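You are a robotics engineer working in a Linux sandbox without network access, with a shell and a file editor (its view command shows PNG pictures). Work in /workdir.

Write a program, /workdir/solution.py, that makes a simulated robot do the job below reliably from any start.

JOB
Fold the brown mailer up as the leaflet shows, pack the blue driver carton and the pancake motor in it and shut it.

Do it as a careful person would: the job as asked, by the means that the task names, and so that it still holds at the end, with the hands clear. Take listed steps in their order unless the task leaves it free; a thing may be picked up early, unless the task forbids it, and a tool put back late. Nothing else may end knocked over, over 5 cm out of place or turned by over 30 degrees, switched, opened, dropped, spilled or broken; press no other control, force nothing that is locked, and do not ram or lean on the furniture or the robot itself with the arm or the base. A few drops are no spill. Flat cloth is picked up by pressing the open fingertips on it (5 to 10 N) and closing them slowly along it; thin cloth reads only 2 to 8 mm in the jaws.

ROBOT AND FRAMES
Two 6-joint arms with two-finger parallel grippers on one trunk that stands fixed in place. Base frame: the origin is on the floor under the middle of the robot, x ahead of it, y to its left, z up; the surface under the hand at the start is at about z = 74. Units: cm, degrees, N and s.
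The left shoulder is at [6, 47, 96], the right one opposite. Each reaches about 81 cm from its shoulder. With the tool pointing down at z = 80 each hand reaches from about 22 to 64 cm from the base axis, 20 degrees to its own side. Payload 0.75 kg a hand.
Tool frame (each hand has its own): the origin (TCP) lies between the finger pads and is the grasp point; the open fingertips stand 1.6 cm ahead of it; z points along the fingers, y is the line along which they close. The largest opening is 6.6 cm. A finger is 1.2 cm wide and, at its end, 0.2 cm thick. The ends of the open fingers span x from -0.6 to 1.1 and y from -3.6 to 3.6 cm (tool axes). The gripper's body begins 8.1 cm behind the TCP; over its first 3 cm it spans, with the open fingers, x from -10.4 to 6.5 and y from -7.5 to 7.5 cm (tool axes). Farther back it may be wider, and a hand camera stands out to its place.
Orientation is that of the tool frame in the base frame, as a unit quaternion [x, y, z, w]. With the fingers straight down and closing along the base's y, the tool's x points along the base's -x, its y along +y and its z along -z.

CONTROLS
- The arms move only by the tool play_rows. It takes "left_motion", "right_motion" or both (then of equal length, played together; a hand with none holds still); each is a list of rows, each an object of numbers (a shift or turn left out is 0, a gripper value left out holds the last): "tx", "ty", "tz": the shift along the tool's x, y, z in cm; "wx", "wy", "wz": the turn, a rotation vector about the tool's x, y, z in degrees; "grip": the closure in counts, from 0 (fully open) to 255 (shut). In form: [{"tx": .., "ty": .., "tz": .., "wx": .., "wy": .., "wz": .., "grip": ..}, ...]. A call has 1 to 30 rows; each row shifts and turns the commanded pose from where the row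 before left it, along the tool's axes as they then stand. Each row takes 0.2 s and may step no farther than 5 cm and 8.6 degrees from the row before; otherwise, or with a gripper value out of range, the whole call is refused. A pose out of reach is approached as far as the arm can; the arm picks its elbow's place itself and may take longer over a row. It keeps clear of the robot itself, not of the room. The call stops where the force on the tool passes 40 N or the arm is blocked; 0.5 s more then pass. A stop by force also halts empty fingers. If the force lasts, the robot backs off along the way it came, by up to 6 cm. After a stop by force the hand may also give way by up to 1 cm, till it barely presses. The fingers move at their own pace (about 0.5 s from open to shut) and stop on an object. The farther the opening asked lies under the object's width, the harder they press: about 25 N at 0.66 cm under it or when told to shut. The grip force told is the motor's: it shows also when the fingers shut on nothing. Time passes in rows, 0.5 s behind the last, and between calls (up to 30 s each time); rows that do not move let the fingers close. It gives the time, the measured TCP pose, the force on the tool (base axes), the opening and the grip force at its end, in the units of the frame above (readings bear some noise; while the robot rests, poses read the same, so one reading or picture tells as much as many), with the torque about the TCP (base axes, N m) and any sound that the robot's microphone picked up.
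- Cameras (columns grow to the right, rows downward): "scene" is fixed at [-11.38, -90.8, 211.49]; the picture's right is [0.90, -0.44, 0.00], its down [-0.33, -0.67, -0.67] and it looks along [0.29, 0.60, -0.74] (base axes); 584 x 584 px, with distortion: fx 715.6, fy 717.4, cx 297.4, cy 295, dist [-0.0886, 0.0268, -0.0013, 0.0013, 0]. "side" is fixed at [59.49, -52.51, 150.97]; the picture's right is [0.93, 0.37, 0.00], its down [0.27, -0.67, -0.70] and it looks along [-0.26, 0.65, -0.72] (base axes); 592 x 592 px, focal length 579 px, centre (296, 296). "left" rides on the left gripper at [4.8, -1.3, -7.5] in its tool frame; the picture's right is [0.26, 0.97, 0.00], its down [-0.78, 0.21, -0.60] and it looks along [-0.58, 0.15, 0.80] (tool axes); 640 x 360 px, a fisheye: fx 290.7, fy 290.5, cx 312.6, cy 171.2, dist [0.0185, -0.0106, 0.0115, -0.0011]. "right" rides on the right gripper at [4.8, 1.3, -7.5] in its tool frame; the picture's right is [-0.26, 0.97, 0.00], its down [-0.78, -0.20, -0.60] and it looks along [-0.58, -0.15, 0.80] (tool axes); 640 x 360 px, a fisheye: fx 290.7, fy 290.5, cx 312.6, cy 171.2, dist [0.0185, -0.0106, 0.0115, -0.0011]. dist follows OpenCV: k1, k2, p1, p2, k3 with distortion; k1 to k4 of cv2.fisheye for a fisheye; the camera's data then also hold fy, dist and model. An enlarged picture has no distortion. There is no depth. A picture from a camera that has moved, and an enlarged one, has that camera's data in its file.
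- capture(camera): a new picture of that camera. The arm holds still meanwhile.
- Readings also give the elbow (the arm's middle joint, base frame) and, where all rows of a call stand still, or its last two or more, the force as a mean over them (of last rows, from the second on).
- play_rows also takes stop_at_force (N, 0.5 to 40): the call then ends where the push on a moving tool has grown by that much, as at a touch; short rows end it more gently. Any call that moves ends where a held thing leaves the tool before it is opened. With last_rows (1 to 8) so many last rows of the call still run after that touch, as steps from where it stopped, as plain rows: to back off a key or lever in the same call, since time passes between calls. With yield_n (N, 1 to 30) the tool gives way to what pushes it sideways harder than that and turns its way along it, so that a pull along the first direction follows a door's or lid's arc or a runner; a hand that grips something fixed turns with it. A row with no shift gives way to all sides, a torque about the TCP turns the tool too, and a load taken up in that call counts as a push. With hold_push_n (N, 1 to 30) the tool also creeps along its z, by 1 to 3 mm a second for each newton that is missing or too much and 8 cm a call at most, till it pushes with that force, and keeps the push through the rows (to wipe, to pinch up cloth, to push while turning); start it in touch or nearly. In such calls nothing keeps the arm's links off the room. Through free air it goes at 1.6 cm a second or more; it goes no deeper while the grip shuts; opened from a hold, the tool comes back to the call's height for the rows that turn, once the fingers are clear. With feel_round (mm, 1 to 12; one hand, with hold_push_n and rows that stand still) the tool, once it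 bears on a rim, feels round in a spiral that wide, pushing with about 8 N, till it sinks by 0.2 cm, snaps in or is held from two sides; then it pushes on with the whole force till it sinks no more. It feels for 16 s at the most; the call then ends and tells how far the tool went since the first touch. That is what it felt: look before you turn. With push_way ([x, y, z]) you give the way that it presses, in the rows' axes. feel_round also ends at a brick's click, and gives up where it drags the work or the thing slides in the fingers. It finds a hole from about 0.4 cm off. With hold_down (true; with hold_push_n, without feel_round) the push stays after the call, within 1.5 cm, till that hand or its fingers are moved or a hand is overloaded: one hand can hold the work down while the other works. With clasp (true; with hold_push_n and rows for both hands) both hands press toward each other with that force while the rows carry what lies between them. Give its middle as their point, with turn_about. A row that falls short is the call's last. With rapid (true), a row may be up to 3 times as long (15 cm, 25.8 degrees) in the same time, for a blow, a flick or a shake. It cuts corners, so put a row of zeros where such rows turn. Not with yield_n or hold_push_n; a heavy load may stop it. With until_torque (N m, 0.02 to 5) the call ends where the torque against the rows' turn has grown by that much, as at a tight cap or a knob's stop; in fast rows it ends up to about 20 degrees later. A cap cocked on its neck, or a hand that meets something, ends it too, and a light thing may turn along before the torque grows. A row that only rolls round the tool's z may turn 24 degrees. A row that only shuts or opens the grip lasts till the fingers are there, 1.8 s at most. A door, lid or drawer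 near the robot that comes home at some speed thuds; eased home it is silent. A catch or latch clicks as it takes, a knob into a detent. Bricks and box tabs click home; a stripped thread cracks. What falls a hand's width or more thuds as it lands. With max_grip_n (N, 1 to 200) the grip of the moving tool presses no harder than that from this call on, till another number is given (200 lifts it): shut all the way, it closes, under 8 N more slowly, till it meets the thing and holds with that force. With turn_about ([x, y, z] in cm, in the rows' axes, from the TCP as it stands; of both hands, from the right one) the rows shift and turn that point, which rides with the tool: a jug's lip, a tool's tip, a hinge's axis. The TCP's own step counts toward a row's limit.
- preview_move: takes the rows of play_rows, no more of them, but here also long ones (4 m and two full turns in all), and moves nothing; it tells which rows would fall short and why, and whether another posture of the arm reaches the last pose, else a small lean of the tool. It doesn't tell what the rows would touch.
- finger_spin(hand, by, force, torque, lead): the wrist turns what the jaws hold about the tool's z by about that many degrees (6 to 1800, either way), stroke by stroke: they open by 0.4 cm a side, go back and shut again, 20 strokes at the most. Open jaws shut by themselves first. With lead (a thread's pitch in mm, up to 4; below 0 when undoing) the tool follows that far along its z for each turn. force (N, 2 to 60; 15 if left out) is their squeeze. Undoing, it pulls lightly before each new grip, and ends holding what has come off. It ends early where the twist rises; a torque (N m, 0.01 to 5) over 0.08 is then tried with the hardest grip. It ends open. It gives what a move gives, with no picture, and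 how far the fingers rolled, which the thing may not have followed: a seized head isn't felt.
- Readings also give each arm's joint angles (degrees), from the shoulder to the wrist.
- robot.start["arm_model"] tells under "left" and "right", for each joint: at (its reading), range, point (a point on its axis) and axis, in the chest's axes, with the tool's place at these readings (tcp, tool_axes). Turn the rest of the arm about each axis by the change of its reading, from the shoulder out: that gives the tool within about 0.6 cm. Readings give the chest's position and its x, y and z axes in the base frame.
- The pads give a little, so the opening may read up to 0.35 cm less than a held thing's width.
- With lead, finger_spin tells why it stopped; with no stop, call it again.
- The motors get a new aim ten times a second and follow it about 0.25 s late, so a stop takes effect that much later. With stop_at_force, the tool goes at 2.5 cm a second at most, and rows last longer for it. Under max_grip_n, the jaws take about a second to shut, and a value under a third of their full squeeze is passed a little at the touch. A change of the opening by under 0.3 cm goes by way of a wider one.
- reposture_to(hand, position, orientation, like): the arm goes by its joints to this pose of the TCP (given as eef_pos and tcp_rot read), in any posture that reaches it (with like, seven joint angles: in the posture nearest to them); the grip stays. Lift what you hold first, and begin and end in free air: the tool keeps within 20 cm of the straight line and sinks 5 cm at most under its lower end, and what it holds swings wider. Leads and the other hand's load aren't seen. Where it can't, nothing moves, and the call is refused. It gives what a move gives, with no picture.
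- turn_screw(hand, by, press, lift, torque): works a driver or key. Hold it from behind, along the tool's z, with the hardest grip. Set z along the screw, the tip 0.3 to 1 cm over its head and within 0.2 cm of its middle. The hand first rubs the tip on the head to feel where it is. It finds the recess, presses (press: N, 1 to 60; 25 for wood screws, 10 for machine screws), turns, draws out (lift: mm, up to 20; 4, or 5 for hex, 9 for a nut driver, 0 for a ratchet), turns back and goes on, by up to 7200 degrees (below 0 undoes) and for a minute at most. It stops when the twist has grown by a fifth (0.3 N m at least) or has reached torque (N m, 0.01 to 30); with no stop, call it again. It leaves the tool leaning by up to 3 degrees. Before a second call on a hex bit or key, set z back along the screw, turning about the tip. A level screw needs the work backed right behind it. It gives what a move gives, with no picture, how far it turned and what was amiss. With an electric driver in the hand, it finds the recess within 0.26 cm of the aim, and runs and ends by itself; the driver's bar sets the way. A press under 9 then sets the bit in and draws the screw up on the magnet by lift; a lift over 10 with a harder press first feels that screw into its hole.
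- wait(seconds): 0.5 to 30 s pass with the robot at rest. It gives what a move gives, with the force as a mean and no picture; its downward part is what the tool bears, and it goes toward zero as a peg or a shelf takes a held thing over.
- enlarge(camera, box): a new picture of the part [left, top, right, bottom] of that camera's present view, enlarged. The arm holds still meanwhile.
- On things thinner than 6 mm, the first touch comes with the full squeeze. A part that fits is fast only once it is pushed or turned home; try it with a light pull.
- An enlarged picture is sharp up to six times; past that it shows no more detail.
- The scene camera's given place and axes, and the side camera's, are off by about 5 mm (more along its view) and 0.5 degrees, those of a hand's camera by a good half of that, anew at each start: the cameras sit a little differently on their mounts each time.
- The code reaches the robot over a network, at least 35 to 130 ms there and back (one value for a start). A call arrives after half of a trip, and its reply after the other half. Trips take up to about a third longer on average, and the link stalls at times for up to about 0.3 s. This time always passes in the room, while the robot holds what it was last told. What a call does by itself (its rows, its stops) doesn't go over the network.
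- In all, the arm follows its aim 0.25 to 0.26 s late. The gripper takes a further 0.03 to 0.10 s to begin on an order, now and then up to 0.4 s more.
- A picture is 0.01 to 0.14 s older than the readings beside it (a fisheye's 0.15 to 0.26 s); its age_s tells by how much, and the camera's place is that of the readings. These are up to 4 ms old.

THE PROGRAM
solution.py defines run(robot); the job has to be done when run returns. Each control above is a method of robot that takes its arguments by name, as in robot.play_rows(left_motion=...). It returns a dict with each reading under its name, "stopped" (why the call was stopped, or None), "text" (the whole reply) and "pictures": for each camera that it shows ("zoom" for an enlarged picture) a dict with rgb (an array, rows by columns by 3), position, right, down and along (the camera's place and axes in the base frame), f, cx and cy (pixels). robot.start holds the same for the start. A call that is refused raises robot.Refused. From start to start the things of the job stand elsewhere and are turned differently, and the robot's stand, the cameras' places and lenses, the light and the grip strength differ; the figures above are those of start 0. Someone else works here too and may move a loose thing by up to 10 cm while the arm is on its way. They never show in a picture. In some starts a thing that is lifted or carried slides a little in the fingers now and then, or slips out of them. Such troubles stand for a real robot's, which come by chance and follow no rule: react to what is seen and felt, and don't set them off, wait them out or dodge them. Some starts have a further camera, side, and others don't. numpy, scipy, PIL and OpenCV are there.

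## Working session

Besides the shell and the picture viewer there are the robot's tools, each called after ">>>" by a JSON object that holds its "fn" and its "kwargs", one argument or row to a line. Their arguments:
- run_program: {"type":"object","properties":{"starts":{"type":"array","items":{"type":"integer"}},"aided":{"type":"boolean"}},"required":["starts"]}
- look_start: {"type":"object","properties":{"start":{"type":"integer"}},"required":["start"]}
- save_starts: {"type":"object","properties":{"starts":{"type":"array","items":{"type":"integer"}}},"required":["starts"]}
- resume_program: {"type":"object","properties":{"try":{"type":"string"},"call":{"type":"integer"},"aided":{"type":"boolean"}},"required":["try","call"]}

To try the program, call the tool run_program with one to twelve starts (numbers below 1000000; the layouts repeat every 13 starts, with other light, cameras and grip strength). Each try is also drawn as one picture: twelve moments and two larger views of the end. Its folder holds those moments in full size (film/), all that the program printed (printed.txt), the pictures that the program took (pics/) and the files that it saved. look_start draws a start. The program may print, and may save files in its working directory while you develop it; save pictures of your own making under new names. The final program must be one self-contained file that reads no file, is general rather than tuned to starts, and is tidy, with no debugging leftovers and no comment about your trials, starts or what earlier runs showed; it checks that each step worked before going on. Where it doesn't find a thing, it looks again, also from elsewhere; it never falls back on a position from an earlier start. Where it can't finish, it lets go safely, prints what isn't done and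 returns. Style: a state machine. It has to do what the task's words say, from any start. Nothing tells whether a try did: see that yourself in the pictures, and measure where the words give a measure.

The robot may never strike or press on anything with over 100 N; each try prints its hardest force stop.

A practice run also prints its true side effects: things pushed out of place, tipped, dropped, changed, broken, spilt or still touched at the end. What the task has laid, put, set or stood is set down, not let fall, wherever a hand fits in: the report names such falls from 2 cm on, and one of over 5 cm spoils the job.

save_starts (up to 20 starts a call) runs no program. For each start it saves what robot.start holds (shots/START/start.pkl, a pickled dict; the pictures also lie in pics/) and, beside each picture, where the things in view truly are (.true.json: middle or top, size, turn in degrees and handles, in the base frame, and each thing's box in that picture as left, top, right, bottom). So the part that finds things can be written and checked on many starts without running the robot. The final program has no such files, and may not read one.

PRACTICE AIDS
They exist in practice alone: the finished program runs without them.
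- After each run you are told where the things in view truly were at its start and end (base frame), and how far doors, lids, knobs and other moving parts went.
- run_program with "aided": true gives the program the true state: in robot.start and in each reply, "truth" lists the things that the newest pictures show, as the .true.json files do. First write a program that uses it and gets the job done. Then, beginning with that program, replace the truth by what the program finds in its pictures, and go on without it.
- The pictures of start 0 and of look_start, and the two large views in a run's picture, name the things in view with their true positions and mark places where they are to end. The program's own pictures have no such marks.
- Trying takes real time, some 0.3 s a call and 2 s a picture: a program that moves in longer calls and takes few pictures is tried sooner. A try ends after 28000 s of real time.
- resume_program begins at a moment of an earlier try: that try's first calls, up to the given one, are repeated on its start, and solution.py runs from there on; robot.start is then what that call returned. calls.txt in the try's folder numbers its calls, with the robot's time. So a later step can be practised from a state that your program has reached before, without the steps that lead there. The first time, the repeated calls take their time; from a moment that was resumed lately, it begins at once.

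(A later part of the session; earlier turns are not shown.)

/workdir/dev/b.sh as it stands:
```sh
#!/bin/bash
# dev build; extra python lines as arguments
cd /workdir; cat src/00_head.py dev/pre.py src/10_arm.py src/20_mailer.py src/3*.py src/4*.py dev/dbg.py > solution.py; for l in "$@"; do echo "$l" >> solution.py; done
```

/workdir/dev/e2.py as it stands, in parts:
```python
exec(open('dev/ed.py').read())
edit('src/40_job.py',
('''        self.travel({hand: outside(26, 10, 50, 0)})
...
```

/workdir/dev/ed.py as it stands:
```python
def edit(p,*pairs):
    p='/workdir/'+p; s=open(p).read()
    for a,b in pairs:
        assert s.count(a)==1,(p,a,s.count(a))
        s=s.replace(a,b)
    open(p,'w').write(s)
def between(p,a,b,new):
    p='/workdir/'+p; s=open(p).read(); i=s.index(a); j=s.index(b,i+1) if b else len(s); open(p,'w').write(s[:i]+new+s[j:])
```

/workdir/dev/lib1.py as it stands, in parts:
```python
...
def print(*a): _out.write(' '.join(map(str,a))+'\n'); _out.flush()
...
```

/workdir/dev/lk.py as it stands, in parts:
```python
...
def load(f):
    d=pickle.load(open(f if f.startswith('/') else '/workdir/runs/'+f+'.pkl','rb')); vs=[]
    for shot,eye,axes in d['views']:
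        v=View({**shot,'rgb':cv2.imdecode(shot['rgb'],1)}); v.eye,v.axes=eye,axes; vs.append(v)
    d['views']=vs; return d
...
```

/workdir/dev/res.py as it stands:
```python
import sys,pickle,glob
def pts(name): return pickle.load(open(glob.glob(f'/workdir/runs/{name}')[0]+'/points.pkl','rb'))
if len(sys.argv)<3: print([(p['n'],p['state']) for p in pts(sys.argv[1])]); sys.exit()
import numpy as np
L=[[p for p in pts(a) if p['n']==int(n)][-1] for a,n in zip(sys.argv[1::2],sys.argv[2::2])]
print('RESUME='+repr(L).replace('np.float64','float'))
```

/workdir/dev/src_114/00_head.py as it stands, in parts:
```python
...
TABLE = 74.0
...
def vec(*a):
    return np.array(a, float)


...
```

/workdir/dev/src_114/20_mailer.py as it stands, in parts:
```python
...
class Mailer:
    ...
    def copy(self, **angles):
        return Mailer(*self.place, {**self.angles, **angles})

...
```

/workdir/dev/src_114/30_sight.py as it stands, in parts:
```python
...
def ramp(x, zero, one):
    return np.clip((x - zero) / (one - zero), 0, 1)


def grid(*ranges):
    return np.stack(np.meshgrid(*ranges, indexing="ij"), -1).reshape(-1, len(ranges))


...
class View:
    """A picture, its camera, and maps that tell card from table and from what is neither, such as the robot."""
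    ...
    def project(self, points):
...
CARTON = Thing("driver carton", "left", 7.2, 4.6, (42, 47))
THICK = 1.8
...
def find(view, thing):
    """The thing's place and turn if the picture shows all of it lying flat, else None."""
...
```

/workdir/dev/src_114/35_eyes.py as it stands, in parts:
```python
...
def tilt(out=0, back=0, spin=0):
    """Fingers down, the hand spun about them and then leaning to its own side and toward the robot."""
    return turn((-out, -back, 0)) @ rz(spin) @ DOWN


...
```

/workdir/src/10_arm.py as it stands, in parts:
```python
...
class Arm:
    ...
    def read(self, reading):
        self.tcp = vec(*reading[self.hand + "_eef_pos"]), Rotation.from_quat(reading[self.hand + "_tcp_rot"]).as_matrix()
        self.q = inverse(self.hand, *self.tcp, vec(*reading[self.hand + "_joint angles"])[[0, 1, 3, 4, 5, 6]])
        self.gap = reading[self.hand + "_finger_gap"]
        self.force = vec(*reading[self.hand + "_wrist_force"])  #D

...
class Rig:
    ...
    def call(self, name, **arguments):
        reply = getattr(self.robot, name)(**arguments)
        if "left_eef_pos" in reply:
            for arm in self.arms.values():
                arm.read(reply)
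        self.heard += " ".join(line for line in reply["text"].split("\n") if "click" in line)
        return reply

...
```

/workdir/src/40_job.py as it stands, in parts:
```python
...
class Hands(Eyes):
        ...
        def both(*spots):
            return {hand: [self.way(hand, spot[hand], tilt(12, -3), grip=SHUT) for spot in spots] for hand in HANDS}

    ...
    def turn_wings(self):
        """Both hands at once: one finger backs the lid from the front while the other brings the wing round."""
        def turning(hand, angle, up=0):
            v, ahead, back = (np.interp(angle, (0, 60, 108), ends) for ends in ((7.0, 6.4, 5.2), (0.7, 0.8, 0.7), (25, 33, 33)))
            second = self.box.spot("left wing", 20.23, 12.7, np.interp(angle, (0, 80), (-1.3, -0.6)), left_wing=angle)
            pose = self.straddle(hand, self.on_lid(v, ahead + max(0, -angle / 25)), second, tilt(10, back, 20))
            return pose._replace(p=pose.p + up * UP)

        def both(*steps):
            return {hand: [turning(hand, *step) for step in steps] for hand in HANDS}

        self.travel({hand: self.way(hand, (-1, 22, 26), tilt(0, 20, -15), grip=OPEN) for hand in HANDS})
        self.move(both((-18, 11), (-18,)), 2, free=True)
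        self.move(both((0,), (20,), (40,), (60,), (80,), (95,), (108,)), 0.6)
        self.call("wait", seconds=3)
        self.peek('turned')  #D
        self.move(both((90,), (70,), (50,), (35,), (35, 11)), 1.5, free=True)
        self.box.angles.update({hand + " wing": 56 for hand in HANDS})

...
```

```bash
cd /workdir && for f in runs/{101,103,105,114,117}_*/out.txt; do echo -n "$(basename $(dirname $f)) "; awk '/turning the wings/{f=1} /creasing the tuck/{f=0} f&&/pinched/{printf "%s ", $0} f&&/LOOK/&&/Lw/{print $(NF-3),$(NF-2),$(NF-1),$NF}' $f | sed 's/\[[0-9]* [0-9]*s\] pinched//g' | tr '\n' ' ' | tr -s ' ' | cut -c1-170; echo; done | grep -v '^$'; ls runs/118_start77/pics | grep png | head -30 | tr '\n' ' '
```

```text
101_start26 lid=6 Li=90(+3) Lw=54 Rw=55(-2) [37.3 -0.04 0.18] t0 | l e=[ 0.27 0.37 -0.08] F=[-6 6 1] | r e=[ 0.29 -0.23 -0.06] F=[-6 -6 1] lid=7 Li=90(+3) Lw=94 Rw=94 
101_start27 B=87 lid=5 Lw=54(-2) Rw=56 [37.39 0.41 0.7 ] t0 | l e=[ 0.31 0.31 -0.21] F=[-5 6 1] | r e=[ 0.39 -0.47 0.07] F=[-6 -5 2] B=86 lid=6 Lw=93 Rw=94 
101_start28 Li=89(+3) Lw=56(-2) Ri=90(+3) Rw=55 [37.13 -0.05 -0.28] t0 | l e=[ 0.37 0.26 -0.02] F=[-5 6 1] | r e=[ 0.34 -0.34 -0.07] F=[-7 -6 0] lid=6 Lw=93 Ri=90(+3) Rw=95 
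101_start29 Li=84(-3) Lw=53(-2) Ri=78(-9) Rw=55 [37.16 -0.05 0.76] t0 | l e=[ 0.01 0.02 -0.11] F=[-2 2 1] | r e=[ 0.2 -0.14 -0. ] F=[-6 -4 1] Lt=100(+7) Lw=94 Ri=78(-9) Rw=95 
101_start30 
101_start31 Lw=55 Rfe=92(+3) Rt=97(+5) Rw=55(-2) [37.23 -0.02 -0.5 ] t0 | l e=[0.21 0.29 0.01] F=[-4 5 2] | r e=[ 0.23 -0.2 -0.14] F=[-5 -5 1] Lw=95 Rfe=93(+3) Rt=97(+5) Rw=90 
101_start32 Lw=55(-2) Rt=93(+5) Ri=85(-7) Rw=55 [37.87 0.07 -1.49] t0 | l e=[0.41 0.15 0.04] F=[-6 5 1] | r e=[ 0.27 -0.16 -0.13] F=[-4 -5 2] Lw=94 Rt=93(+5) Ri=85(-7) Rw=95 
101_start33 Li=90(+4) Lw=56 Ri=90(+3) Rw=54 [37.13 0.52 2.54] t0 | l e=[ 0.11 0.13 -0.07] F=[-6 5 1] | r e=[ 0.26 -0.28 0.02] F=[-5 -4 2] lid=5 Li=90(+4) Lw=95 Rw=92 
101_start34 B=86 lid=4 Lw=53(-2) Rw=55 [37.42 0.23 -0.24] t0 | l e=[ 0.37 0.3 -0.01] F=[-5 6 2] | r e=[ 0.38 -0.44 -0.12] F=[-5 -6 1] B=85 lid=5 Lw=92(-2) Rw=94 
101_start35 Li=85(-4) Lw=54(-2) Rt=93(+3) Rw=55 [37.04 0.21 -2.05] t0 | l e=[ 0.26 0.31 -0.09] F=[-6 5 1] | r e=[ 0.27 -0.3 -0.19] F=[-7 -6 0] Li=86(-3) Lw=93 Rt=93(+3) Rw=94 
103_start36 B=86 lid=5 Lw=53 Rw=56 | l e=[ 0.01 -0.09 -0.1 ] F=[-7 5 1] | r e=[ 0.11 -0.22 -0.12] F=[-5 -4 1] B=85 lid=7 Lw=92 Rw=95 
103_start37 B=85 lid=7 Lw=54 Rw=57 | l e=[ 0.37 0.4 -0.08] F=[-5 6 0] | r e=[ 0.38 -0.29 0.04] F=[-7 -5 1] B=85 lid=6 Lw=94 Rw=95 
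103_start38 B=87 lid=3 Lw=52 Rw=55 | l e=[ 0.22 0.23 -0.1 ] F=[-3 4 2] | r e=[ 0.24 -0.19 -0.09] F=[-6 -5 1] B=87 lid=4 Lw=95 Rw=95 
103_start39 B=85 lid=7 Lw=55 Rw=55 | l e=[ 0.43 0.42 -0.08] F=[-1 4 2] | r e=[ 0.37 -0.21 -0.04] F=[-6 -5 2] B=85 lid=8 Lw=94 Rw=93 
103_start40 B=87 lid=5 Lw=54 Rw=55 | l e=[ 0.35 0.34 -0.17] F=[-5 5 2] | r e=[ 0.32 -0.22 -0.27] F=[-7 -7 1] B=86 lid=5 Lw=94 Rw=95 
103_start41 B=88 lid=3 Lw=54 Rw=55 | l e=[ 0.36 0.4 -0.04] F=[-6 4 1] | r e=[ 0.33 -0.33 -0.09] F=[-6 -6 0] B=88 lid=4 Lw=92 Rw=95 
103_start42 B=89 lid=4 Lw=55 Rw=54 | l e=[ 0.18 -0.02 0.07] F=[-3 2 2] | r e=[ 0.06 0.11 -0.04] F=[-2 -3 2] B=88 lid=5 Lw=92 Rw=94 
103_start43 B=86 lid=7 Lw=55 Rw=54 | l e=[ 0.41 0.41 -0.01] F=[-6 6 1] | r e=[ 0.35 -0.35 -0.05] F=[-6 -5 1] B=85 lid=7 Lw=94 Rw=93 
103_start44 B=85 lid=7 Lw=55 Rw=55 | l e=[ 0.27 0.38 -0.13] F=[-5 6 1] | r e=[ 0.25 -0.43 -0.15] F=[-6 -6 1] B=85 lid=7 Lw=91 Rw=93 
103_start45 B=86 lid=7 Lw=54 Rw=54 | l e=[ 0.19 0.45 -0.15] F=[-5 6 0] | r e=[ 0.36 -0.29 -0.18] F=[-6 -5 1] B=86 lid=6 Lw=92 Rw=94 
103_start46 B=86 lid=6 Lw=54 Rw=54 | l e=[ 0.41 0.33 -0.09] F=[-5 6 2] | r e=[ 0.36 -0.32 -0.11] F=[-6 -5 1] B=86 lid=6 Lw=95 Rw=92 
103_start47 B=85 lid=7 Lw=53 Rw=55 | l e=[ 0.28 0.32 -0.05] F=[-4 6 1] | r e=[ 0.21 -0.33 -0.11] F=[-5 -5 1] B=85 lid=7 Lw=92 Rw=95 
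105_start57 B=87 lid=6 Lw=54 Rw=56 | l e=[ 0.32 0.24 -0.06] F=[-5 5 2] | r e=[ 0.31 -0.24 -0.08] F=[-5 -5 1] B=87 lid=6 Lw=93 Rw=94 
105_start60 B=86 lid=6 Lw=56 Rw=54 | l e=[ 0.01 -0.09 0. ] F=[-1 1 2] | r e=[ 0.17 -0.08 -0.11] F=[-6 -4 1] B=85 lid=8 Lw=95 Rw=94 
105_start61 B=85 lid=7 Lw=54 Rw=55 | l e=[ 0.37 0.29 -0.08] F=[-6 5 1] | r e=[ 0.37 -0.36 -0.03] F=[-5 -6 2] B=85 lid=7 Lw=93 Rw=93 
105_start62 
105_start63 B=86 lid=6 Lw=52 Rw=56 | l e=[ 0.09 0.01 -0.12] F=[-2 2 1] | r e=[0.03 0.03 0.03] F=[-5 -4 2] B=86 lid=5 Lw=93 Rw=96 
105_start64 B=87 lid=4 Lw=54 Rw=55 | l e=[ 0.23 0.07 -0.13] F=[-5 4 0] | r e=[0.02 0.03 0.01] F=[-2 -2 1] B=87 lid=4 Lw=95 Rw=96 
105_start65 B=85 lid=6 Lw=54 Rw=54 | l e=[ 0.25 0.34 -0.06] F=[-5 5 0] | r e=[ 0.13 -0.12 -0.02] F=[-6 -4 -1] B=85 lid=6 Lw=93 Rw=94 
105_start66 B=88 lid=3 Lw=53 Rw=54 | l e=[ 0.14 0.16 -0.16] F=[-3 3 1] | r e=[ 0.33 -0.16 -0. ] F=[-5 -5 0] B=87 lid=4 Lw=94 Rw=94 
105_start67 B=87 lid=4 Lw=55 Rw=55 | l e=[ 0.32 0.28 -0.02] F=[-6 6 1] | r e=[ 0.27 -0.36 -0.03] F=[-6 -6 1] B=87 lid=5 Lw=95 Rw=94 
105_start68 B=88 lid=3 Lw=54 Rw=56 | l e=[ 0.21 0.17 -0.08] F=[-3 5 2] | r e=[ 0.32 -0.34 -0.08] F=[-5 -6 1] B=88 lid=4 Lw=93 Rw=93 
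105_start69 B=85 lid=4 Lw=54 Rw=55 | l e=[ 0.16 -0.02 -0.03] F=[-6 5 2] | r e=[ 0.24 -0.19 -0.13] F=[-5 -3 1] B=85 lid=5 Lw=96 Rw=95 
105_start70 B=87 lid=5 Lw=53 Rw=55 | l e=[ 0.1 0.15 -0.12] F=[-4 4 1] | r e=[ 0.21 -0.01 -0.07] F=[-3 -2 2] B=86 lid=6 Lw=92 Rw=95 
114_start62 B=86 lid=6 Lw=54 Rw=54 | l e=[ 0.23 0.23 -0.13] F=[-5 5 2] | r e=[ 0.04 -0.19 -0.09] F=[-5 -4 0] B=85 lid=7 Lw=91 Rw=93 
114_start71 B=85 lid=5 Lw=54 Rw=54 | l e=[ 0.36 0.5 -0.09] F=[-6 6 1] | r e=[ 0.42 -0.37 -0.14] F=[-6 -5 1] B=84 lid=6 Lw=94 Rw=94 
114_start72 B=86 lid=6 Lw=55 Rw=54 | l e=[ 0.31 0.28 -0.05] F=[-5 5 1] | r e=[ 0.18 -0.28 -0.06] F=[-5 -5 2] B=85 lid=6 Lw=93 Rw=95 
114_start73 B=85 lid=5 Lw=56 Rw=55 | l e=[ 0.35 0.38 -0.14] F=[-4 5 2] | r e=[ 0.39 -0.32 -0.01] F=[-6 -6 1] B=85 lid=6 Lw=94 Rw=95 
114_start74 B=87 lid=6 Lw=54 Rw=54 | l e=[ 0.26 0.21 -0.16] F=[-5 5 2] | r e=[ 0.14 -0.11 -0.05] F=[-4 -4 1] B=86 lid=6 Lw=96 Rw=90 
114_start75 B=86 lid=5 Lw=54 Rw=54 | l e=[ 0.01 -0.02 0.03] F=[-6 3 1] | r e=[-0. -0.12 -0.03] F=[-6 -4 1] B=86 lid=7 Lw=54 Rw=53 | l e=[ 0.39 0.49 -0.08] F=[-5 6 1] | r e=[ 0.33 -0.
114_start76 B=86 lid=3 Lw=54 Rw=55 | l e=[0.03 0.09 0.03] F=[-4 4 0] | r e=[ 0.33 -0.12 0. ] F=[-6 -4 1] B=86 lid=4 Lw=91 Rw=96 
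114_start77 B=85 lid=6 Lw=54 Rw=55 | l e=[ 3.27 3.94 -0.74] F=[-8 22 1] | r e=[ 3.47 -4.21 -0.79] F=[ -6 -24 1] B=85 lid=9 Lw=55 Rw=55 | l e=[ 3.19 3.92 -0.84] F=[-8 24 1] | r e=[ 3.
114_start78 B=85 lid=6 Lw=54 Rw=54 | l e=[ 0.3 0.18 -0.18] F=[-4 4 0] | r e=[ 0.22 -0.15 -0.1 ] F=[-6 -6 0] B=85 lid=6 Lw=96 Rw=94 
114_start79 B=87 lid=6 Lw=56 Rw=53 | l e=[ 0.36 0.45 -0.02] F=[-5 6 1] | r e=[ 0.38 -0.19 -0.1 ] F=[-5 -5 0] B=87 lid=7 Lw=95 Rw=94 
114_start80 B=85 lid=7 Lw=55 Rw=55 | l e=[ 0.34 0.26 -0.05] F=[-6 5 1] | r e=[ 0.28 -0.19 -0.1 ] F=[-2 -4 2] B=85 lid=7 Lw=93 Rw=95 
114_start81 B=88 lid=5 Lw=53 Rw=55 | l e=[ 0.18 0.12 -0.02] F=[-4 4 2] | r e=[-0.01 0.02 -0.14] F=[-5 -3 1] B=88 lid=6 Lw=93 Rw=94 
117_start77 B=85 lid=3 Lw=54 Rw=54 | l e=[ 3.18 3.92 -0.74] F=[-8 24 2] | r e=[ 3.6 -4.22 -0.71] F=[ -7 -23 0] B=86 lid=6 Lw=54 Rw=55 | l e=[ 0.01 0.03 -0.04] F=[-4 4 1] | r e=[ 0.16
333_right.png 334_scene.png 336_zoom.png 337_left.png 338_right.png 340_left.png 350_zoom.png 351_left.png 352_right.png 355_left.png 360_left.png 362_zoom.png 364_left.png 370_zoom.png 371_left.png 372_right.png 375_left.png 380_left.png 382_zoom.png 384_left.png 386_left.png 387_zoom.png 389_left.png 391_left.png 392_zoom.png 394_left.png 396_left.png 397_zoom.png 399_left.png 401_left.png 
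```

```bash
cd /workdir && sed -n '24,40p' runs/117_start77/out.txt | cut -c1-150; grep -A12 "turning the wings" runs/114_start75/out.txt | cut -c1-150; sed -n '398,406p' runs/117_start77/calls.txt; wc -l runs/117_start77/calls.txt; ls runs/117_start77/film; python3 -c "
import cv2,numpy as np
d='runs/118_start77/pics/'
L=['375_left','380_left','384_left','386_left']
ims=[cv2.imread(d+n+'.png') for n in L]
cv2.imwrite('pics/a.png',np.vstack([np.hstack(ims[i:i+2]) for i in (0,2)]))
"; cat > solution.py <<'EOF'
def run(robot):
    robot.capture(camera='left'); robot.capture(camera='right'); robot.enlarge(camera='scene',box=[190,230,400,440])
    try: robot.capture(camera='side')
    except Exception: pass
EOF
```

```text
[68 997s] opened  | l e=[0.04 0.01 0.07] F=[ 8 -4 -3] | r e=[0.13 0.04 0.03] F=[ 9  4 -4]
[74 1007s 172r] LOOK9 [35.96 -0.69  1.87] d[-0.13 -0.66  0.96] err fit 657/749/0 B=86 lid=5 Lw=91 Rw=94
--- centring the box 2
[82 1029s 194r] LOOK10 [33.6  2.5  0.7] d[0.1 0.  0.7] err fit 645/725/0 
--- creasing the tuck 1
[88 1051s] turned  | l e=[0.29 0.17 0.08] F=[-2  3  5] | r e=[-0.08  0.04  0.26] F=[ 5  1 -4]
[95 1063s 229r] LOOK11 [33.36  2.76  1.42] d[-0.24  0.25  0.72] err fit 638/730/0 F=85 B=86 lid=4 tuck=52
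--- tucking the lid in 1
[99 1079s] pressed in  | l e=[-0.46 -0.02 -0.62] F=[-2  1  6] | r e=[-0.08 -0.02 -0.03] F=[-8 -6  4]
[100 1082s] pinched  | l e=[-0.15  0.04 -0.18] F=[  9 -13   2] | r e=[-0.07  0.06 -0.04] F=[-7 -6  4]
[101 1089s] 70  | l e=[-0.4  -0.1  -0.04] F=[-3  0  5] | r e=[-0.2   0.08  0.05] F=[ 5  4 -5]
[102 1092s] righted  | l e=[0.69 0.17 0.11] F=[-1  2  4] | r e=[-0.01 -0.09 -0.03] F=[-10  -6   4]
[103 1095s] 88  | l e=[ 0.13  0.41 -0.4 ] F=[ 2  0 13] | r e=[ 0.02 -0.09 -0.03] F=[-9 -5  3]
[109 1104s 267r] LOOK12 [32.41  3.03 -0.5 ] d[-0.95  0.27 -1.92] err fit 570/618/0 F=85 B=91 lid=91 tuck=92
--- pressing the lid home 1
[112 1114s] lid | l e=[-0.13  0.27  0.08] F=[-3  4 23] | r e=[0.15 0.02 0.22] F=[ 1  2 -2]
[117 1119s 282r] LOOK13 [32.39  3.03 -0.55] d[-0.02 -0.   -0.05] err fit 558/592/0 F=85 B=91 lid=92 tuck=93
--- turning the wings in 1
[324 782s] turned  | l e=[0.37 0.41 0.01] F=[-2  6  2] | r e=[ 0.35 -0.52 -0.16] F=[-3 -8  0]
[329 790s 1104r] LOOK25 [37.94  0.5   1.65] d[1.01 0.05 0.22] err fit 569/658/0 B=86 lid=5 Lw=54 Rw=54
--- setting the wings 1
[333 811s] pinched  | l e=[ 0.01 -0.02  0.03] F=[-6  3  1] | r e=[-0.   -0.12 -0.03] F=[-6 -4  1]
[334 816s] opened  | l e=[ 0.07 -0.07  0.1 ] F=[ 8 -3 -3] | r e=[ 0.13 -0.22  0.14] F=[10  6 -3]
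amiss ['front', 'back'] ['front']
[340 826s 1147r] LOOK26 [32.7  -1.25 -4.17] d[-5.23 -1.75 -5.82] err fit 514/580/0 B=86 lid=7 Lw=54 Rw=53
--- centring the box 1
[348 849s 1174r] LOOK27 [36.09 -0.05 -0.46] d[ 0.09 -0.05 -0.46] err fit 549/624/0 
--- setting the wings 2
[352 868s] pinched  | l e=[ 0.39  0.49 -0.08] F=[-5  6  1] | r e=[ 0.33 -0.34 -0.04] F=[-6 -5  2]
[353 874s] opened  | l e=[0.06 0.02 0.02] F=[ 9 -6 -3] | r e=[0.07 0.01 0.2 ] F=[ 6  3 -3]
398 910.3 s enlarge
399 910.4 s capture
400 910.5 s capture
401 918.3 s play_rows
402 920.9 s play_rows
403 924.8 s play_rows
404 930.4 s wait
405 935.2 s play_rows
406 937.8 s play_rows
474 runs/117_start77/calls.txt
00_0s.png
01_43s.png
02_88s.png
03_135s.png
04_199s.png
05_279s.png
06_387s.png
07_544s.png
08_746s.png
09_832s.png
10_979s.png
11_1120s.png
```

View /workdir/pics/a.png

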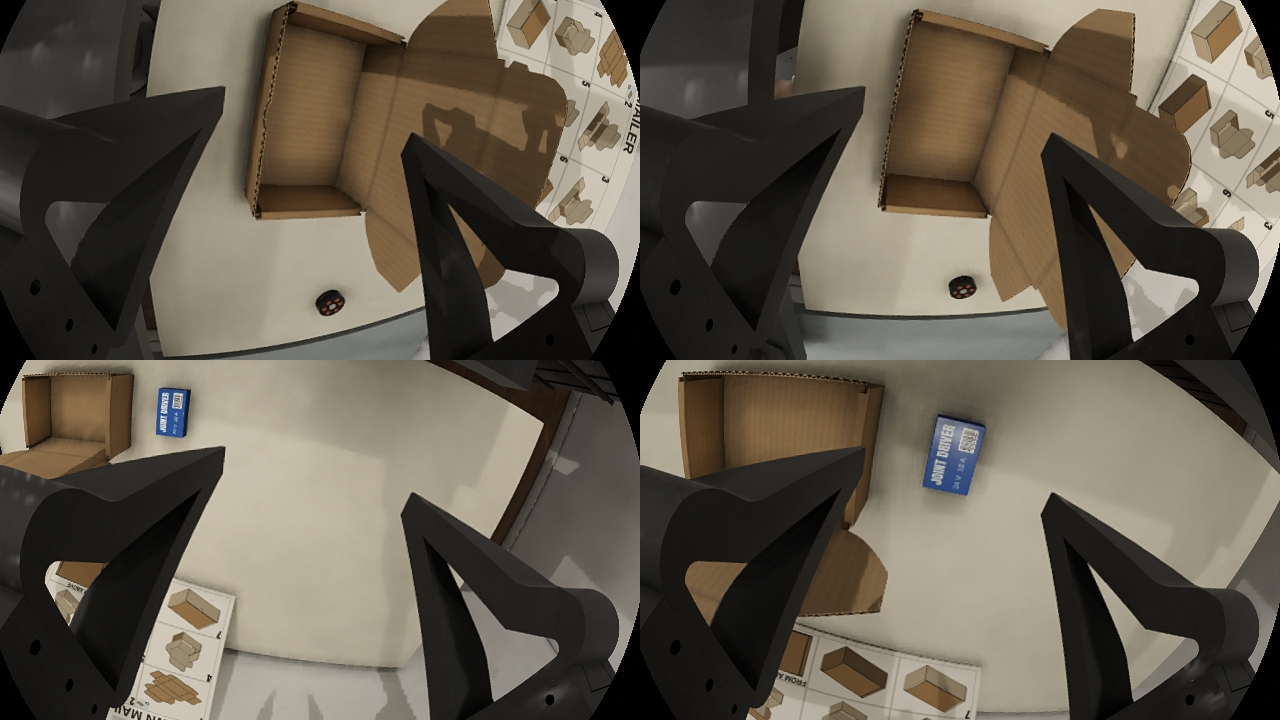

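>>> {"fn": "resume_program", "kwargs": {
  "try": "117_start77",
  "call": 402
}}

```text
start 77: the program ran to its end; ended at 921 s after 4 calls; force stops 0; side effects: none; picture: runs/119_start77/film.png
truly, at the start (base frame, cm): brown mailer middle [34.0, 8.1, 74.1], turned -111.0 degrees; blue driver carton middle [34.6, 42.7, 74.9], turned -46.0 degrees; brown mailer inside top [34.4, 8.0, 74.3], turned -111.0 degrees; pancake motor middle [32.8, -19.6, 74.9], turned -107.0 degrees; brown mailer right outer wall middle [29.5, -4.0, 74.1], turned to -0.0 degrees (shut 90.0, open 0.0); brown mailer right wall top middle [28.2, -7.3, 74.1], turned to 0.0 degrees (shut 90.0, open 0.0); brown mailer right front ear middle [21.4, -0.1, 74.1], turned to -0.0 degrees (shut 90.0, open 0.0); brown mailer right inner wall middle [27.0, -10.5, 74.1], turned to 0.0 degrees (shut 90.0, open 0.0); brown mailer right back ear middle [38.1, -6.3, 74.1], turned to 0.0 degrees (shut 90.0, open 0.0); brown mailer front wall middle [25.6, 11.3, 74.1], turned to 0.0 degrees (shut 90.0, open 0.0); brown mailer back wall middle [42.5, 4.9, 74.1], turned to -0.0 degrees (shut 90.0, open 0.0); brown mailer right lid wing middle [47.0, -8.5, 74.1], turned to 0.0 degrees (shut 90.0, open 0.0); brown mailer left inner wall middle [41.0, 26.8, 74.1], turned to 0.0 degrees (shut 90.0, open 0.0); brown mailer lid middle [50.8, 1.8, 74.1], turned to -0.0 degrees (shut 90.0, open 0.0); brown mailer left outer wall middle [38.6, 20.3, 74.1], turned to -0.0 degrees (shut 90.0, open 0.0); brown mailer left front ear middle [30.0, 22.6, 74.1], turned to -0.0 degrees (shut 90.0, open 0.0)
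truly, at the end (base frame, cm): brown mailer middle [36.8, 0.1, 74.1], turned -88.0 degrees; blue driver carton middle [36.0, 3.2, 75.2], turned -178.0 degrees; brown mailer inside top [37.2, 0.1, 74.3], turned -88.0 degrees; pancake motor middle [36.4, -3.3, 75.2], turned 78.0 degrees; brown mailer left lid wing middle [41.1, 10.3, 86.3], turned to 55.2 degrees (shut 90.0, open 0.0); brown mailer right lid wing middle [41.7, -9.8, 86.3], turned to 55.7 degrees (shut 90.0, open 0.0); brown mailer left wall top middle [36.5, 9.6, 80.4], turned to 93.2 degrees (shut 90.0, open 0.0); brown mailer right wall top middle [37.1, -9.4, 80.4], turned to 92.6 degrees (shut 90.0, open 0.0); brown mailer left back ear middle [40.1, 9.7, 77.4], turned to 89.5 degrees (shut 90.0, open 0.0); brown mailer right back ear middle [40.6, -9.3, 77.4], turned to 89.5 degrees (shut 90.0, open 0.0); brown mailer left outer wall middle [36.5, 9.9, 77.3], turned to 89.5 degrees (shut 90.0, open 0.0); brown mailer right outer wall middle [37.1, -9.8, 77.3], turned to 89.5 degrees (shut 90.0, open 0.0); brown mailer left inner wall middle [36.5, 9.2, 77.3], turned to 86.2 degrees (shut 90.0, open 0.0); brown mailer right inner wall middle [37.1, -9.0, 77.3], turned to 86.7 degrees (shut 90.0, open 0.0); brown mailer lid middle [43.3, 0.3, 86.2], turned to 3.7 degrees (shut 90.0, open 0.0); brown mailer tuck flap middle [43.5, 0.3, 94.7], turned to 0.5 degrees (shut 90.0, open 0.0)
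truly, parts that move: brown mailer right outer wall turns from 90 (shut) to 0 (open) degrees: -0 at the start, -0 to 89.5 on the way, 89.5 at the end; brown mailer right wall top turns from 90 (shut) to 0 (open) degrees: 0 at the start, 0 to 92.7 on the way, 92.6 at the end; brown mailer right front ear turns from 90 (shut) to 0 (open) degrees: -0 at the start, -0 to 89.5 on the way, 89.5 at the end; brown mailer right inner wall turns from 90 (shut) to 0 (open) degrees: 0 at the start, 0 to 86.7 on the way, 86.7 at the end; brown mailer right back ear turns from 90 (shut) to 0 (open) degrees: 0 at the start, 0 to 89.5 on the way, 89.5 at the end; brown mailer front wall turns from 90 (shut) to 0 (open) degrees: 0 at the start, 0 to 85.3 on the way, 85.3 at the end; brown mailer back wall turns from 90 (shut) to 0 (open) degrees: -0 at the start, -0 to 85.2 on the way, 85.2 at the end; brown mailer right lid wing turns from 90 (shut) to 0 (open) degrees: 0 at the start, 0 to 100.6 on the way, 55.7 at the end
```

```bash
cd /workdir; ls runs/119_start77/pics; cat dev/lk.py | head -30; sed -n '/^class View/,/^def /p' src/30_sight.py; cat runs/118_start77/pics/386_left.json | head -c 600
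```

```text
457_left.json
457_left.png
458_right.json
458_right.png
459_zoom.json
459_zoom.png
460_side.json
460_side.png
exec(open('/workdir/dev/v.py').read())
def load(f):
    d=pickle.load(open(f if f.startswith('/') else '/workdir/runs/'+f+'.pkl','rb')); vs=[]
    for shot,eye,axes in d['views']:
        v=View({**shot,'rgb':cv2.imdecode(shot['rgb'],1)}); v.eye,v.axes=eye,axes; vs.append(v)
    d['views']=vs; return d
def maps(v): return (np.dstack([v.card,v.table,v.table])*255).astype(np.uint8)
def mk(t): return Mailer(*t[0],t[1])
def truebox(d): return Mailer(*d['true'][0],{**d['est'][1],**d['true'][1]})
class View:
    """A picture, its camera, and maps that tell card from table and from what is neither, such as the robot."""

    def __init__(self, shot):
        self.shot = shot
        self.told = vec(*shot["position"]), np.column_stack([shot["right"], shot["down"], shot["along"]])
        self.eye, self.axes = self.told
        self.rgb = cv2.GaussianBlur(shot["rgb"].astype(np.float32), (0, 0), 0.8)
        red, blue = self.rgb[..., 0], self.rgb[..., 2]
        warmth = (red - blue) / (red + blue + 20)
        spots = self.project(grid(np.arange(20, 62.0), np.arange(-42, 50.0), [TABLE]))
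        level = self.read(blue, spots)
        self.white = max(40, np.percentile(level[level > 0], 90)) if (level > 0).sum() > 20 else 255
        self.warmth = warmth - (np.median(self.read(warmth, spots)[level >= self.white]) if (level >= self.white).any() else 0)
        shade = 0.06 * ramp(red / self.white, 0.95, 0.75)  # shadows take on some of the card's colour
        self.card = ramp(self.warmth - shade, 0.065, 0.115) * ramp(red / self.white, 0.12, 0.2)
        self.table = (1 - ramp(self.warmth, 0.05, 0.1)) * ramp(blue / self.white, 0.35, 0.5)
        self.tone = blue / self.white
        self.bare = self.table * ramp(self.tone, 0.56, 0.66)
        self.empty = cv2.erode(self.bare, np.ones((5, 5)))  # with a margin, for panels that are seen edge-on

    def project(self, points):
        shot = self.shot
        x, y, z = np.moveaxis((points - self.eye) @ self.axes, -1, 0)
        if shot.get("model") == "fisheye":
            r = np.hypot(x, y) + 1e-9
            angle = np.minimum(np.arctan2(r, z), 1.4)
            scale = angle * np.polyval([*shot["dist"][::-1], 1], angle ** 2) / r
            x, y = x * scale, y * scale
        else:
            x, y = x / np.maximum(z, 0.01), y / np.maximum(z, 0.01)
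            if "dist" in shot:
                k1, k2, p1, p2, k3 = shot["dist"]
                r2 = np.minimum(x * x + y * y, 1.5)
                g = np.polyval([k3, k2, k1, 1], r2)
                x, y = x * g + 2 * p1 * x * y + p2 * (r2 + 2 * x * x), y * g + p1 * (r2 + 2 * y * y) + 2 * p2 * x * y
        return np.stack([shot["f"] * x + shot["cx"], shot.get("fy", shot["f"]) * y + shot["cy"]], -1)

    @staticmethod
    def read(image, pixels):
        """The image's values at these pixels; 0 outside it."""
        flat = np.clip(pixels, -9, 9999).astype(np.float32).reshape(-1, 2)
        rows = np.resize(flat, (len(flat) // 1000 + 1, 1000, 2))
        return cv2.remap(image, rows, None, cv2.INTER_LINEAR).ravel()[:len(flat)].reshape(pixels.shape[:-1])


class Cut:
    """The flat blank as a raster of panel numbers, with points along its edges and over its faces."""

    def __init__(self):
        self.raster = np.full((500, 500), -1, np.int16)
        for k, panel in enumerate(PANELS.values()):
            cv2.fillPoly(self.raster, [np.round((panel.outline[:, ::-1] * 10 + (249.5, 149.5)) * 16).astype(np.int32)], k, shift=4)
        names = list(PANELS)
        self.parent = np.array([names.index(panel.parent or "floor") for panel in PANELS.values()])
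        self.moves = np.eye(len(names), dtype=bool)
        for k in range(1, len(names)):
            self.moves[:, k] |= self.moves[:, self.parent[k]]
        rows = []
        for k, panel in enumerate(PANELS.values()):
            corners = np.c_[panel.outline, np.zeros(len(panel.outline))]
            sense = np.sign(np.cross(corners, np.roll(corners, -1, 0))[:, 2].sum())
            for a, b in zip(corners, np.roll(corners, -1, 0)):
                count = int(np.linalg.norm(b - a) / 0.9)
                for share in (np.arange(count) + 0.5) / max(1, count):
                    point, out = a + share * (b - a), sense * np.cross(unit(b - a), UP)
                    beside = self.panel_at(point + 0.14 * out)
                    crease = k > 0 and beside == self.parent[k] and abs(out @ panel.axis) < 0.1
                    if crease or beside < 0 or self.parent[beside] != k:
                        rows.append((k, crease, *point, *out))
        rows = np.array(rows, float)
        self.owner, self.crease, self.point, self.out = rows[:, 0].astype(int), rows[:, 1] > 0, rows[:, 2:5], rows[:, 5:8]
        face = grid(np.arange(-11.6, 29, 1.3), np.arange(-22.1, 23, 1.3), [0])
        self.face = face[np.all([self.panel_at(face + (du, dv, 0)) >= 0 for du, dv in grid((-0.4, 0.4), (-0.4, 0.4))], 0)]
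        self.face_owner = self.panel_at(self.face)

    def panel_at(self, points):
        return self.raster[np.clip(points[..., 0] * 10 + 150, 0, 499).astype(int), np.clip(points[..., 1] * 10 + 250, 0, 499).astype(int)]


CUT = Cut()
Edges = namedtuple("Edges", "owner point along across free dark")


class Shape:
    """The mailer in one state, ready to be compared with pictures."""

    def __init__(self, box):
        self.R, self.t = map(np.array, zip(*box.frames().values()))
        R, k = self.R[CUT.owner], CUT.owner
        self.point = np.einsum("nij,nj->ni", R, CUT.point) + self.t[k]
        self.out, self.normal, self.parent_normal = np.einsum("nij,nj->ni", R, CUT.out), R[:, :, 2], self.R[CUT.parent[k], :, 2]
        self.along = np.cross(self.normal, self.out)
        self.keep = ~CUT.crease | (dot(self.normal, self.parent_normal) < cos(30))
        self.face = np.einsum("nij,nj->ni", self.R[CUT.face_owner], CUT.face) + self.t[CUT.face_owner]

    def hits(self, eye, points):
        """For each panel and each line of sight, how many cm before the point it goes through the panel; NaN if it doesn't."""
        start, rays = np.einsum("kji,kj->ki", self.R, eye - self.t)[:, None], (points - eye) @ self.R
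        share = -start[..., 2] / (rays[..., 2] + 1e-9)
        hit = (CUT.panel_at(start + share[..., None] * rays) == np.arange(len(self.R))[:, None]) & (share > 0)
        return np.where(hit, (1 - share) * np.linalg.norm(points - eye, axis=1), np.nan)

    def edges(self, eye):
        """The edges that an eye sees. free: against the table. dark: the cut face shows."""
        k, crease = CUT.owner[self.keep], CUT.crease[self.keep]
        point, along, out, normal, other = (a[self.keep] for a in (self.point, self.along, self.out, self.normal, self.parent_normal))
        ray = units(point - eye)
        across = units(np.cross(ray, along))
        across *= np.sign(dot(across, out) + 1e-9)[:, None]
        beyond, here = np.split(self.hits(eye, np.vstack([point + 0.3 * across, point])), 2, axis=1)
        rows = np.arange(len(k))
        here[k, rows] = beyond[k, rows] = np.nan
        fold = crease & ~np.isnan(beyond[CUT.parent[k], rows])
        here[CUT.parent[k[crease]], rows[crease]] = beyond[CUT.parent[k[crease]], rows[crease]] = np.nan
        seen = ~((beyond > 0.1) | (here > 0.1)).any(0) & (np.abs(dot(ray, along)) < 0.95)
        corner = -np.sign(dot(normal, ray))[:, None] * (normal + other) / np.maximum(0.6, 1 + dot(normal, other))[:, None]
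        swell = np.where(fold, dot(corner, across), np.where(crease, 1, np.abs(dot(normal, across))))
        free, dark = ~fold & np.isnan(beyond).all(0), ~crease & (dot(out, ray) < -0.35)
        return Edges(*(a[seen] for a in (k, point + CARD / 2 * swell[:, None] * across, along, across, free, dark)))


def match(view, edges, reach):
{"position": [27.8, 11.12, 103.1], "right": [-0.2608, 0.9647, 0.0359], "down": [0.8481, 0.2112, 0.4858], "along": [0.4611, 0.1572, -0.8733], "f": 290.7, "cx": 312.6, "cy": 171.2, "fy": 290.5, "dist": [0.0185, -0.0106, 0.0115, -0.0011], "model": "fisheye", "age_s": 0.211}
```

```bash
cd /workdir && python3 -c "
import cv2,numpy as np
d='runs/119_start77/pics/'
a=[cv2.imread(d+n+'.png') for n in ['457_left','458_right']]
b=[cv2.resize(cv2.imread(d+n+'.png'),(640,640)) for n in ['459_zoom','460_side']]
cv2.imwrite('pics/a.png',np.vstack([np.hstack(a),np.hstack(b)]))
"; cat > dev/t10.py <<'EOF'
exec(open('/workdir/dev/lk.py').read())
import json
def vw(p):
    s=json.load(open(p+'.json')); s['rgb']=cv2.imread(p+'.png')[...,::-1].copy(); return View(s)
v=vw('/workdir/runs/118_start77/pics/386_left'); print(find(v,CARTON))
step, corner = 0.125, vec(18, -48)
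pixels = v.project(grid(np.arange(corner[0], 64, step), np.arange(corner[1], 66, step), [TABLE + THICK / 2]).reshape(368, -1, 3))
body=(v.read(ramp(-v.warmth,.2,.3),pixels)>.5).astype(np.uint8)
cv2.imwrite('/workdir/pics/b.png',cv2.resize(body[80:200,430:550]*255,None,fx=4,fy=4,interpolation=0))
for c in cv2.findContours(cv2.morphologyEx(body, cv2.MORPH_CLOSE, cv2.getStructuringElement(cv2.MORPH_ELLIPSE, (9, 9))), cv2.RETR_LIST, cv2.CHAIN_APPROX_SIMPLE)[0]: print(np.array(cv2.minAreaRect(c)[1])*step,cv2.contourArea(c)*step**2)
EOF
python3 dev/t10.py
```

```text
None
[1.38 2.5 ] 2.703125
[7.5  4.75] 20.1328125
```

View /workdir/pics/a.png

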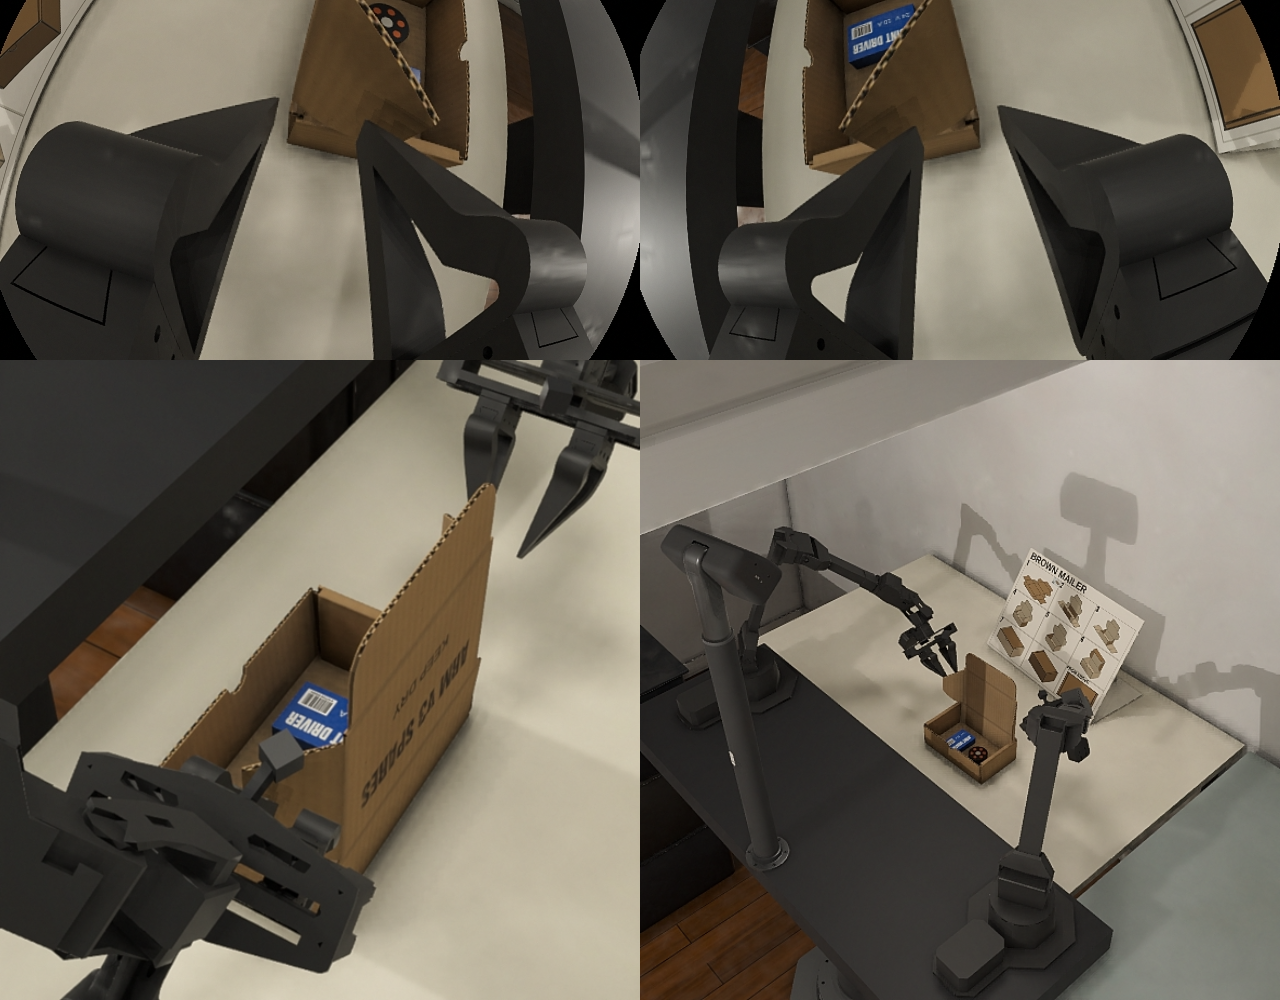

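View /workdir/pics/b.png

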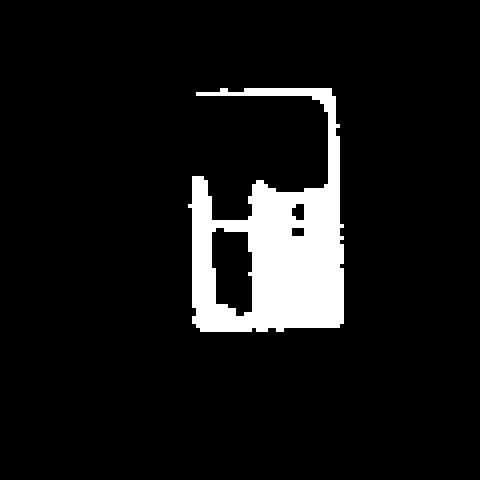

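```bash
cd /workdir && python3 dev/res.py 117_start77; python3 - <<'EOF'
exec(open('/workdir/dev/ed.py').read())
edit('src/40_job.py',('''            v, ahead, back = (np.interp(angle, (0, 60, 108), ends) for ends in ((7.0, 6.4, 5.2), (0.7, 0.8, 0.7), (25, 33, 33)))
''','''            v, ahead, *lean = (np.interp(angle, (0, 60, 108, 126), ends)
                               for ends in ((7.0, 6.4, 5.2, 4.4), (0.7, 0.8, 0.9, 1.0), (10, 10, 12, 19), (25, 33, 33, 33)))
'''),('tilt(10, back, 20))','tilt(*lean, 20))'),('(95,), (108,)), 0.6)\n        self.call("wait", seconds=3)','(95,), (108,), (126,)), 0.6)\n        self.call("wait", seconds=4)'),('both((90,), (70,), (50,), (35,), (35, 11))','both((108,), (90,), (70,), (50,), (35,), (35, 11))'))
EOF
python3 dev/res.py 117_start77 | grep -o "([0-9]*, 'wings')" | head -1; dev/b.sh "UNTIL='centring'" "$(python3 dev/res.py 117_start77 391)"
```

```text
[(357, 'calibrate'), (362, 'pack'), (387, 'pack'), (391, 'wings'), (400, 'wings'), (411, 'wings'), (420, 'wings'), (431, 'wings'), (431, 'shut'), (439, 'shut'), (452, 'shut'), (466, 'shut'), (474, 'shut')]
(391, 'wings')
```

>>> {"fn": "resume_program", "kwargs": {
  "try": "117_start77",
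  "call": 391,
  "aided": true
}}

```text
start 77: the program ran to its end; ended at 953 s after 29 calls; force stops 0; side effects: none; picture: runs/120_start77/film.png
truly, at the start (base frame, cm): brown mailer middle [34.0, 8.1, 74.1], turned -111.0 degrees; blue driver carton middle [34.6, 42.7, 74.9], turned -46.0 degrees; brown mailer inside top [34.4, 8.0, 74.3], turned -111.0 degrees; pancake motor middle [32.8, -19.6, 74.9], turned -107.0 degrees; brown mailer right outer wall middle [29.5, -4.0, 74.1], turned to -0.0 degrees (shut 90.0, open 0.0); brown mailer right wall top middle [28.2, -7.3, 74.1], turned to 0.0 degrees (shut 90.0, open 0.0); brown mailer right front ear middle [21.4, -0.1, 74.1], turned to -0.0 degrees (shut 90.0, open 0.0); brown mailer right inner wall middle [27.0, -10.5, 74.1], turned to 0.0 degrees (shut 90.0, open 0.0); brown mailer right back ear middle [38.1, -6.3, 74.1], turned to 0.0 degrees (shut 90.0, open 0.0); brown mailer front wall middle [25.6, 11.3, 74.1], turned to 0.0 degrees (shut 90.0, open 0.0); brown mailer back wall middle [42.5, 4.9, 74.1], turned to -0.0 degrees (shut 90.0, open 0.0); brown mailer right lid wing middle [47.0, -8.5, 74.1], turned to 0.0 degrees (shut 90.0, open 0.0); brown mailer left inner wall middle [41.0, 26.8, 74.1], turned to 0.0 degrees (shut 90.0, open 0.0); brown mailer lid middle [50.8, 1.8, 74.1], turned to -0.0 degrees (shut 90.0, open 0.0); brown mailer left outer wall middle [38.6, 20.3, 74.1], turned to -0.0 degrees (shut 90.0, open 0.0); brown mailer left front ear middle [30.0, 22.6, 74.1], turned to -0.0 degrees (shut 90.0, open 0.0)
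truly, at the end (base frame, cm): brown mailer middle [37.0, 0.4, 74.1], turned -87.0 degrees; blue driver carton middle [36.2, 3.6, 75.2], turned -178.0 degrees; brown mailer inside top [37.4, 0.4, 74.3], turned -87.0 degrees; pancake motor middle [36.7, -2.9, 75.2], turned 81.0 degrees; brown mailer tuck flap middle [43.4, 0.7, 94.7], turned to 0.1 degrees (shut 90.0, open 0.0); brown mailer left lid wing middle [40.7, 9.1, 86.2], turned to 93.7 degrees (shut 90.0, open 0.0); brown mailer right lid wing middle [41.5, -8.0, 86.2], turned to 93.5 degrees (shut 90.0, open 0.0); brown mailer left wall top middle [36.5, 9.9, 80.4], turned to 93.1 degrees (shut 90.0, open 0.0); brown mailer right wall top middle [37.5, -9.1, 80.4], turned to 92.6 degrees (shut 90.0, open 0.0); brown mailer lid middle [43.4, 0.7, 86.2], turned to 5.1 degrees (shut 90.0, open 0.0); brown mailer left front ear middle [33.0, 9.7, 77.4], turned to 89.5 degrees (shut 90.0, open 0.0); brown mailer right front ear middle [34.0, -9.3, 77.4], turned to 89.5 degrees (shut 90.0, open 0.0); brown mailer left outer wall middle [36.5, 10.2, 77.3], turned to 89.5 degrees (shut 90.0, open 0.0); brown mailer right outer wall middle [37.5, -9.5, 77.3], turned to 89.5 degrees (shut 90.0, open 0.0); brown mailer left inner wall middle [36.6, 9.5, 77.3], turned to 86.3 degrees (shut 90.0, open 0.0); brown mailer right inner wall middle [37.5, -8.7, 77.3], turned to 86.8 degrees (shut 90.0, open 0.0)
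truly, parts that move: brown mailer right outer wall turns from 90 (shut) to 0 (open) degrees: -0 at the start, -0 to 89.5 on the way, 89.5 at the end; brown mailer right wall top turns from 90 (shut) to 0 (open) degrees: 0 at the start, 0 to 92.7 on the way, 92.6 at the end; brown mailer right front ear turns from 90 (shut) to 0 (open) degrees: -0 at the start, -0 to 89.5 on the way, 89.5 at the end; brown mailer right inner wall turns from 90 (shut) to 0 (open) degrees: 0 at the start, 0 to 86.8 on the way, 86.8 at the end; brown mailer right back ear turns from 90 (shut) to 0 (open) degrees: 0 at the start, 0 to 89.5 on the way, 89.5 at the end; brown mailer front wall turns from 90 (shut) to 0 (open) degrees: 0 at the start, 0 to 85.3 on the way, 85.3 at the end; brown mailer back wall turns from 90 (shut) to 0 (open) degrees: -0 at the start, -0 to 85.2 on the way, 85.2 at the end; brown mailer right lid wing turns from 90 (shut) to 0 (open) degrees: 0 at the start, 0 to 159.7 on the way, 93.5 at the end
```

```bash
cd /workdir && cat runs/120_start77/out.txt | cut -c1-250; ls runs/120_start77/pics | grep png | tr '\n' ' '
```

```text
[5 886s 6r] LOOK1 [36.29  0.32  1.18] d[ 0.01  0.   -0.01] err[ 0.01  0.   -0.01] fit 637/699/0 F=85 B=85 Li=89(+3) Rt=98(+5)
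--- turning the wings in 1
[11 907s] turned [37.08  0.42  2.18] t0 Lw=118 Rw=114 lid=5 Rt=93 Lt=93 Lbe=90 Rbe=90 Li=86 Ri=87 Ro=90 Lo=90 | l e=[0.36 0.33 0.01] F=[ 4 -5 -2] | r e=[ 0.32 -0.41  0.09] F=[ 3  4 -4]
[16 916s 37r] LOOK2 [37.1   0.35  2.01] d[0.81 0.03 0.84] err[ 0.02 -0.07 -0.17] fit 642/729/0 B=85 lid=4 Li=89(+3) Lw=67 Rt=98(+5) Rw=64
--- setting the wings 1
[21 938s] pinched [37.38  0.42  2.18] t0 Lw=160 Rw=160 lid=3 Rt=93 Lt=93 Rbe=90 Ri=87 Li=86 Ro=90 Lo=90 B=85 | l e=[ 0.42  0.42 -0.03] F=[-6  6  1] | r e=[ 0.41 -0.37 -0.02] F=[-6 -6  1]
[23 943s] opened [37.28  0.62  3.18] t0 Lw=94 Rw=94 Lt=93 Rt=93 lid=5 Lo=90 Ro=90 Li=86 Ri=87 Rfe=90 Lfe=90 | l e=[0.08 0.06 0.14] F=[ 9 -4 -2] | r e=[ 0.11 -0.01  0.12] F=[ 9  4 -3]
[29 953s 75r] LOOK3 [37.31  0.55  3.01] d[0.21 0.2  1.  ] err[ 0.03 -0.07 -0.17] fit 657/743/0 B=85 lid=5 Li=89(+3) Lw=94 Rt=98(+5) Rw=94
GAVE UP until 953.0 75
446_scene.png 448_zoom.png 449_left.png 450_right.png 456_zoom.png 459_zoom.png 460_left.png 461_right.png 467_zoom.png 469_zoom.png 473_zoom.png 474_left.png 475_right.png 
```

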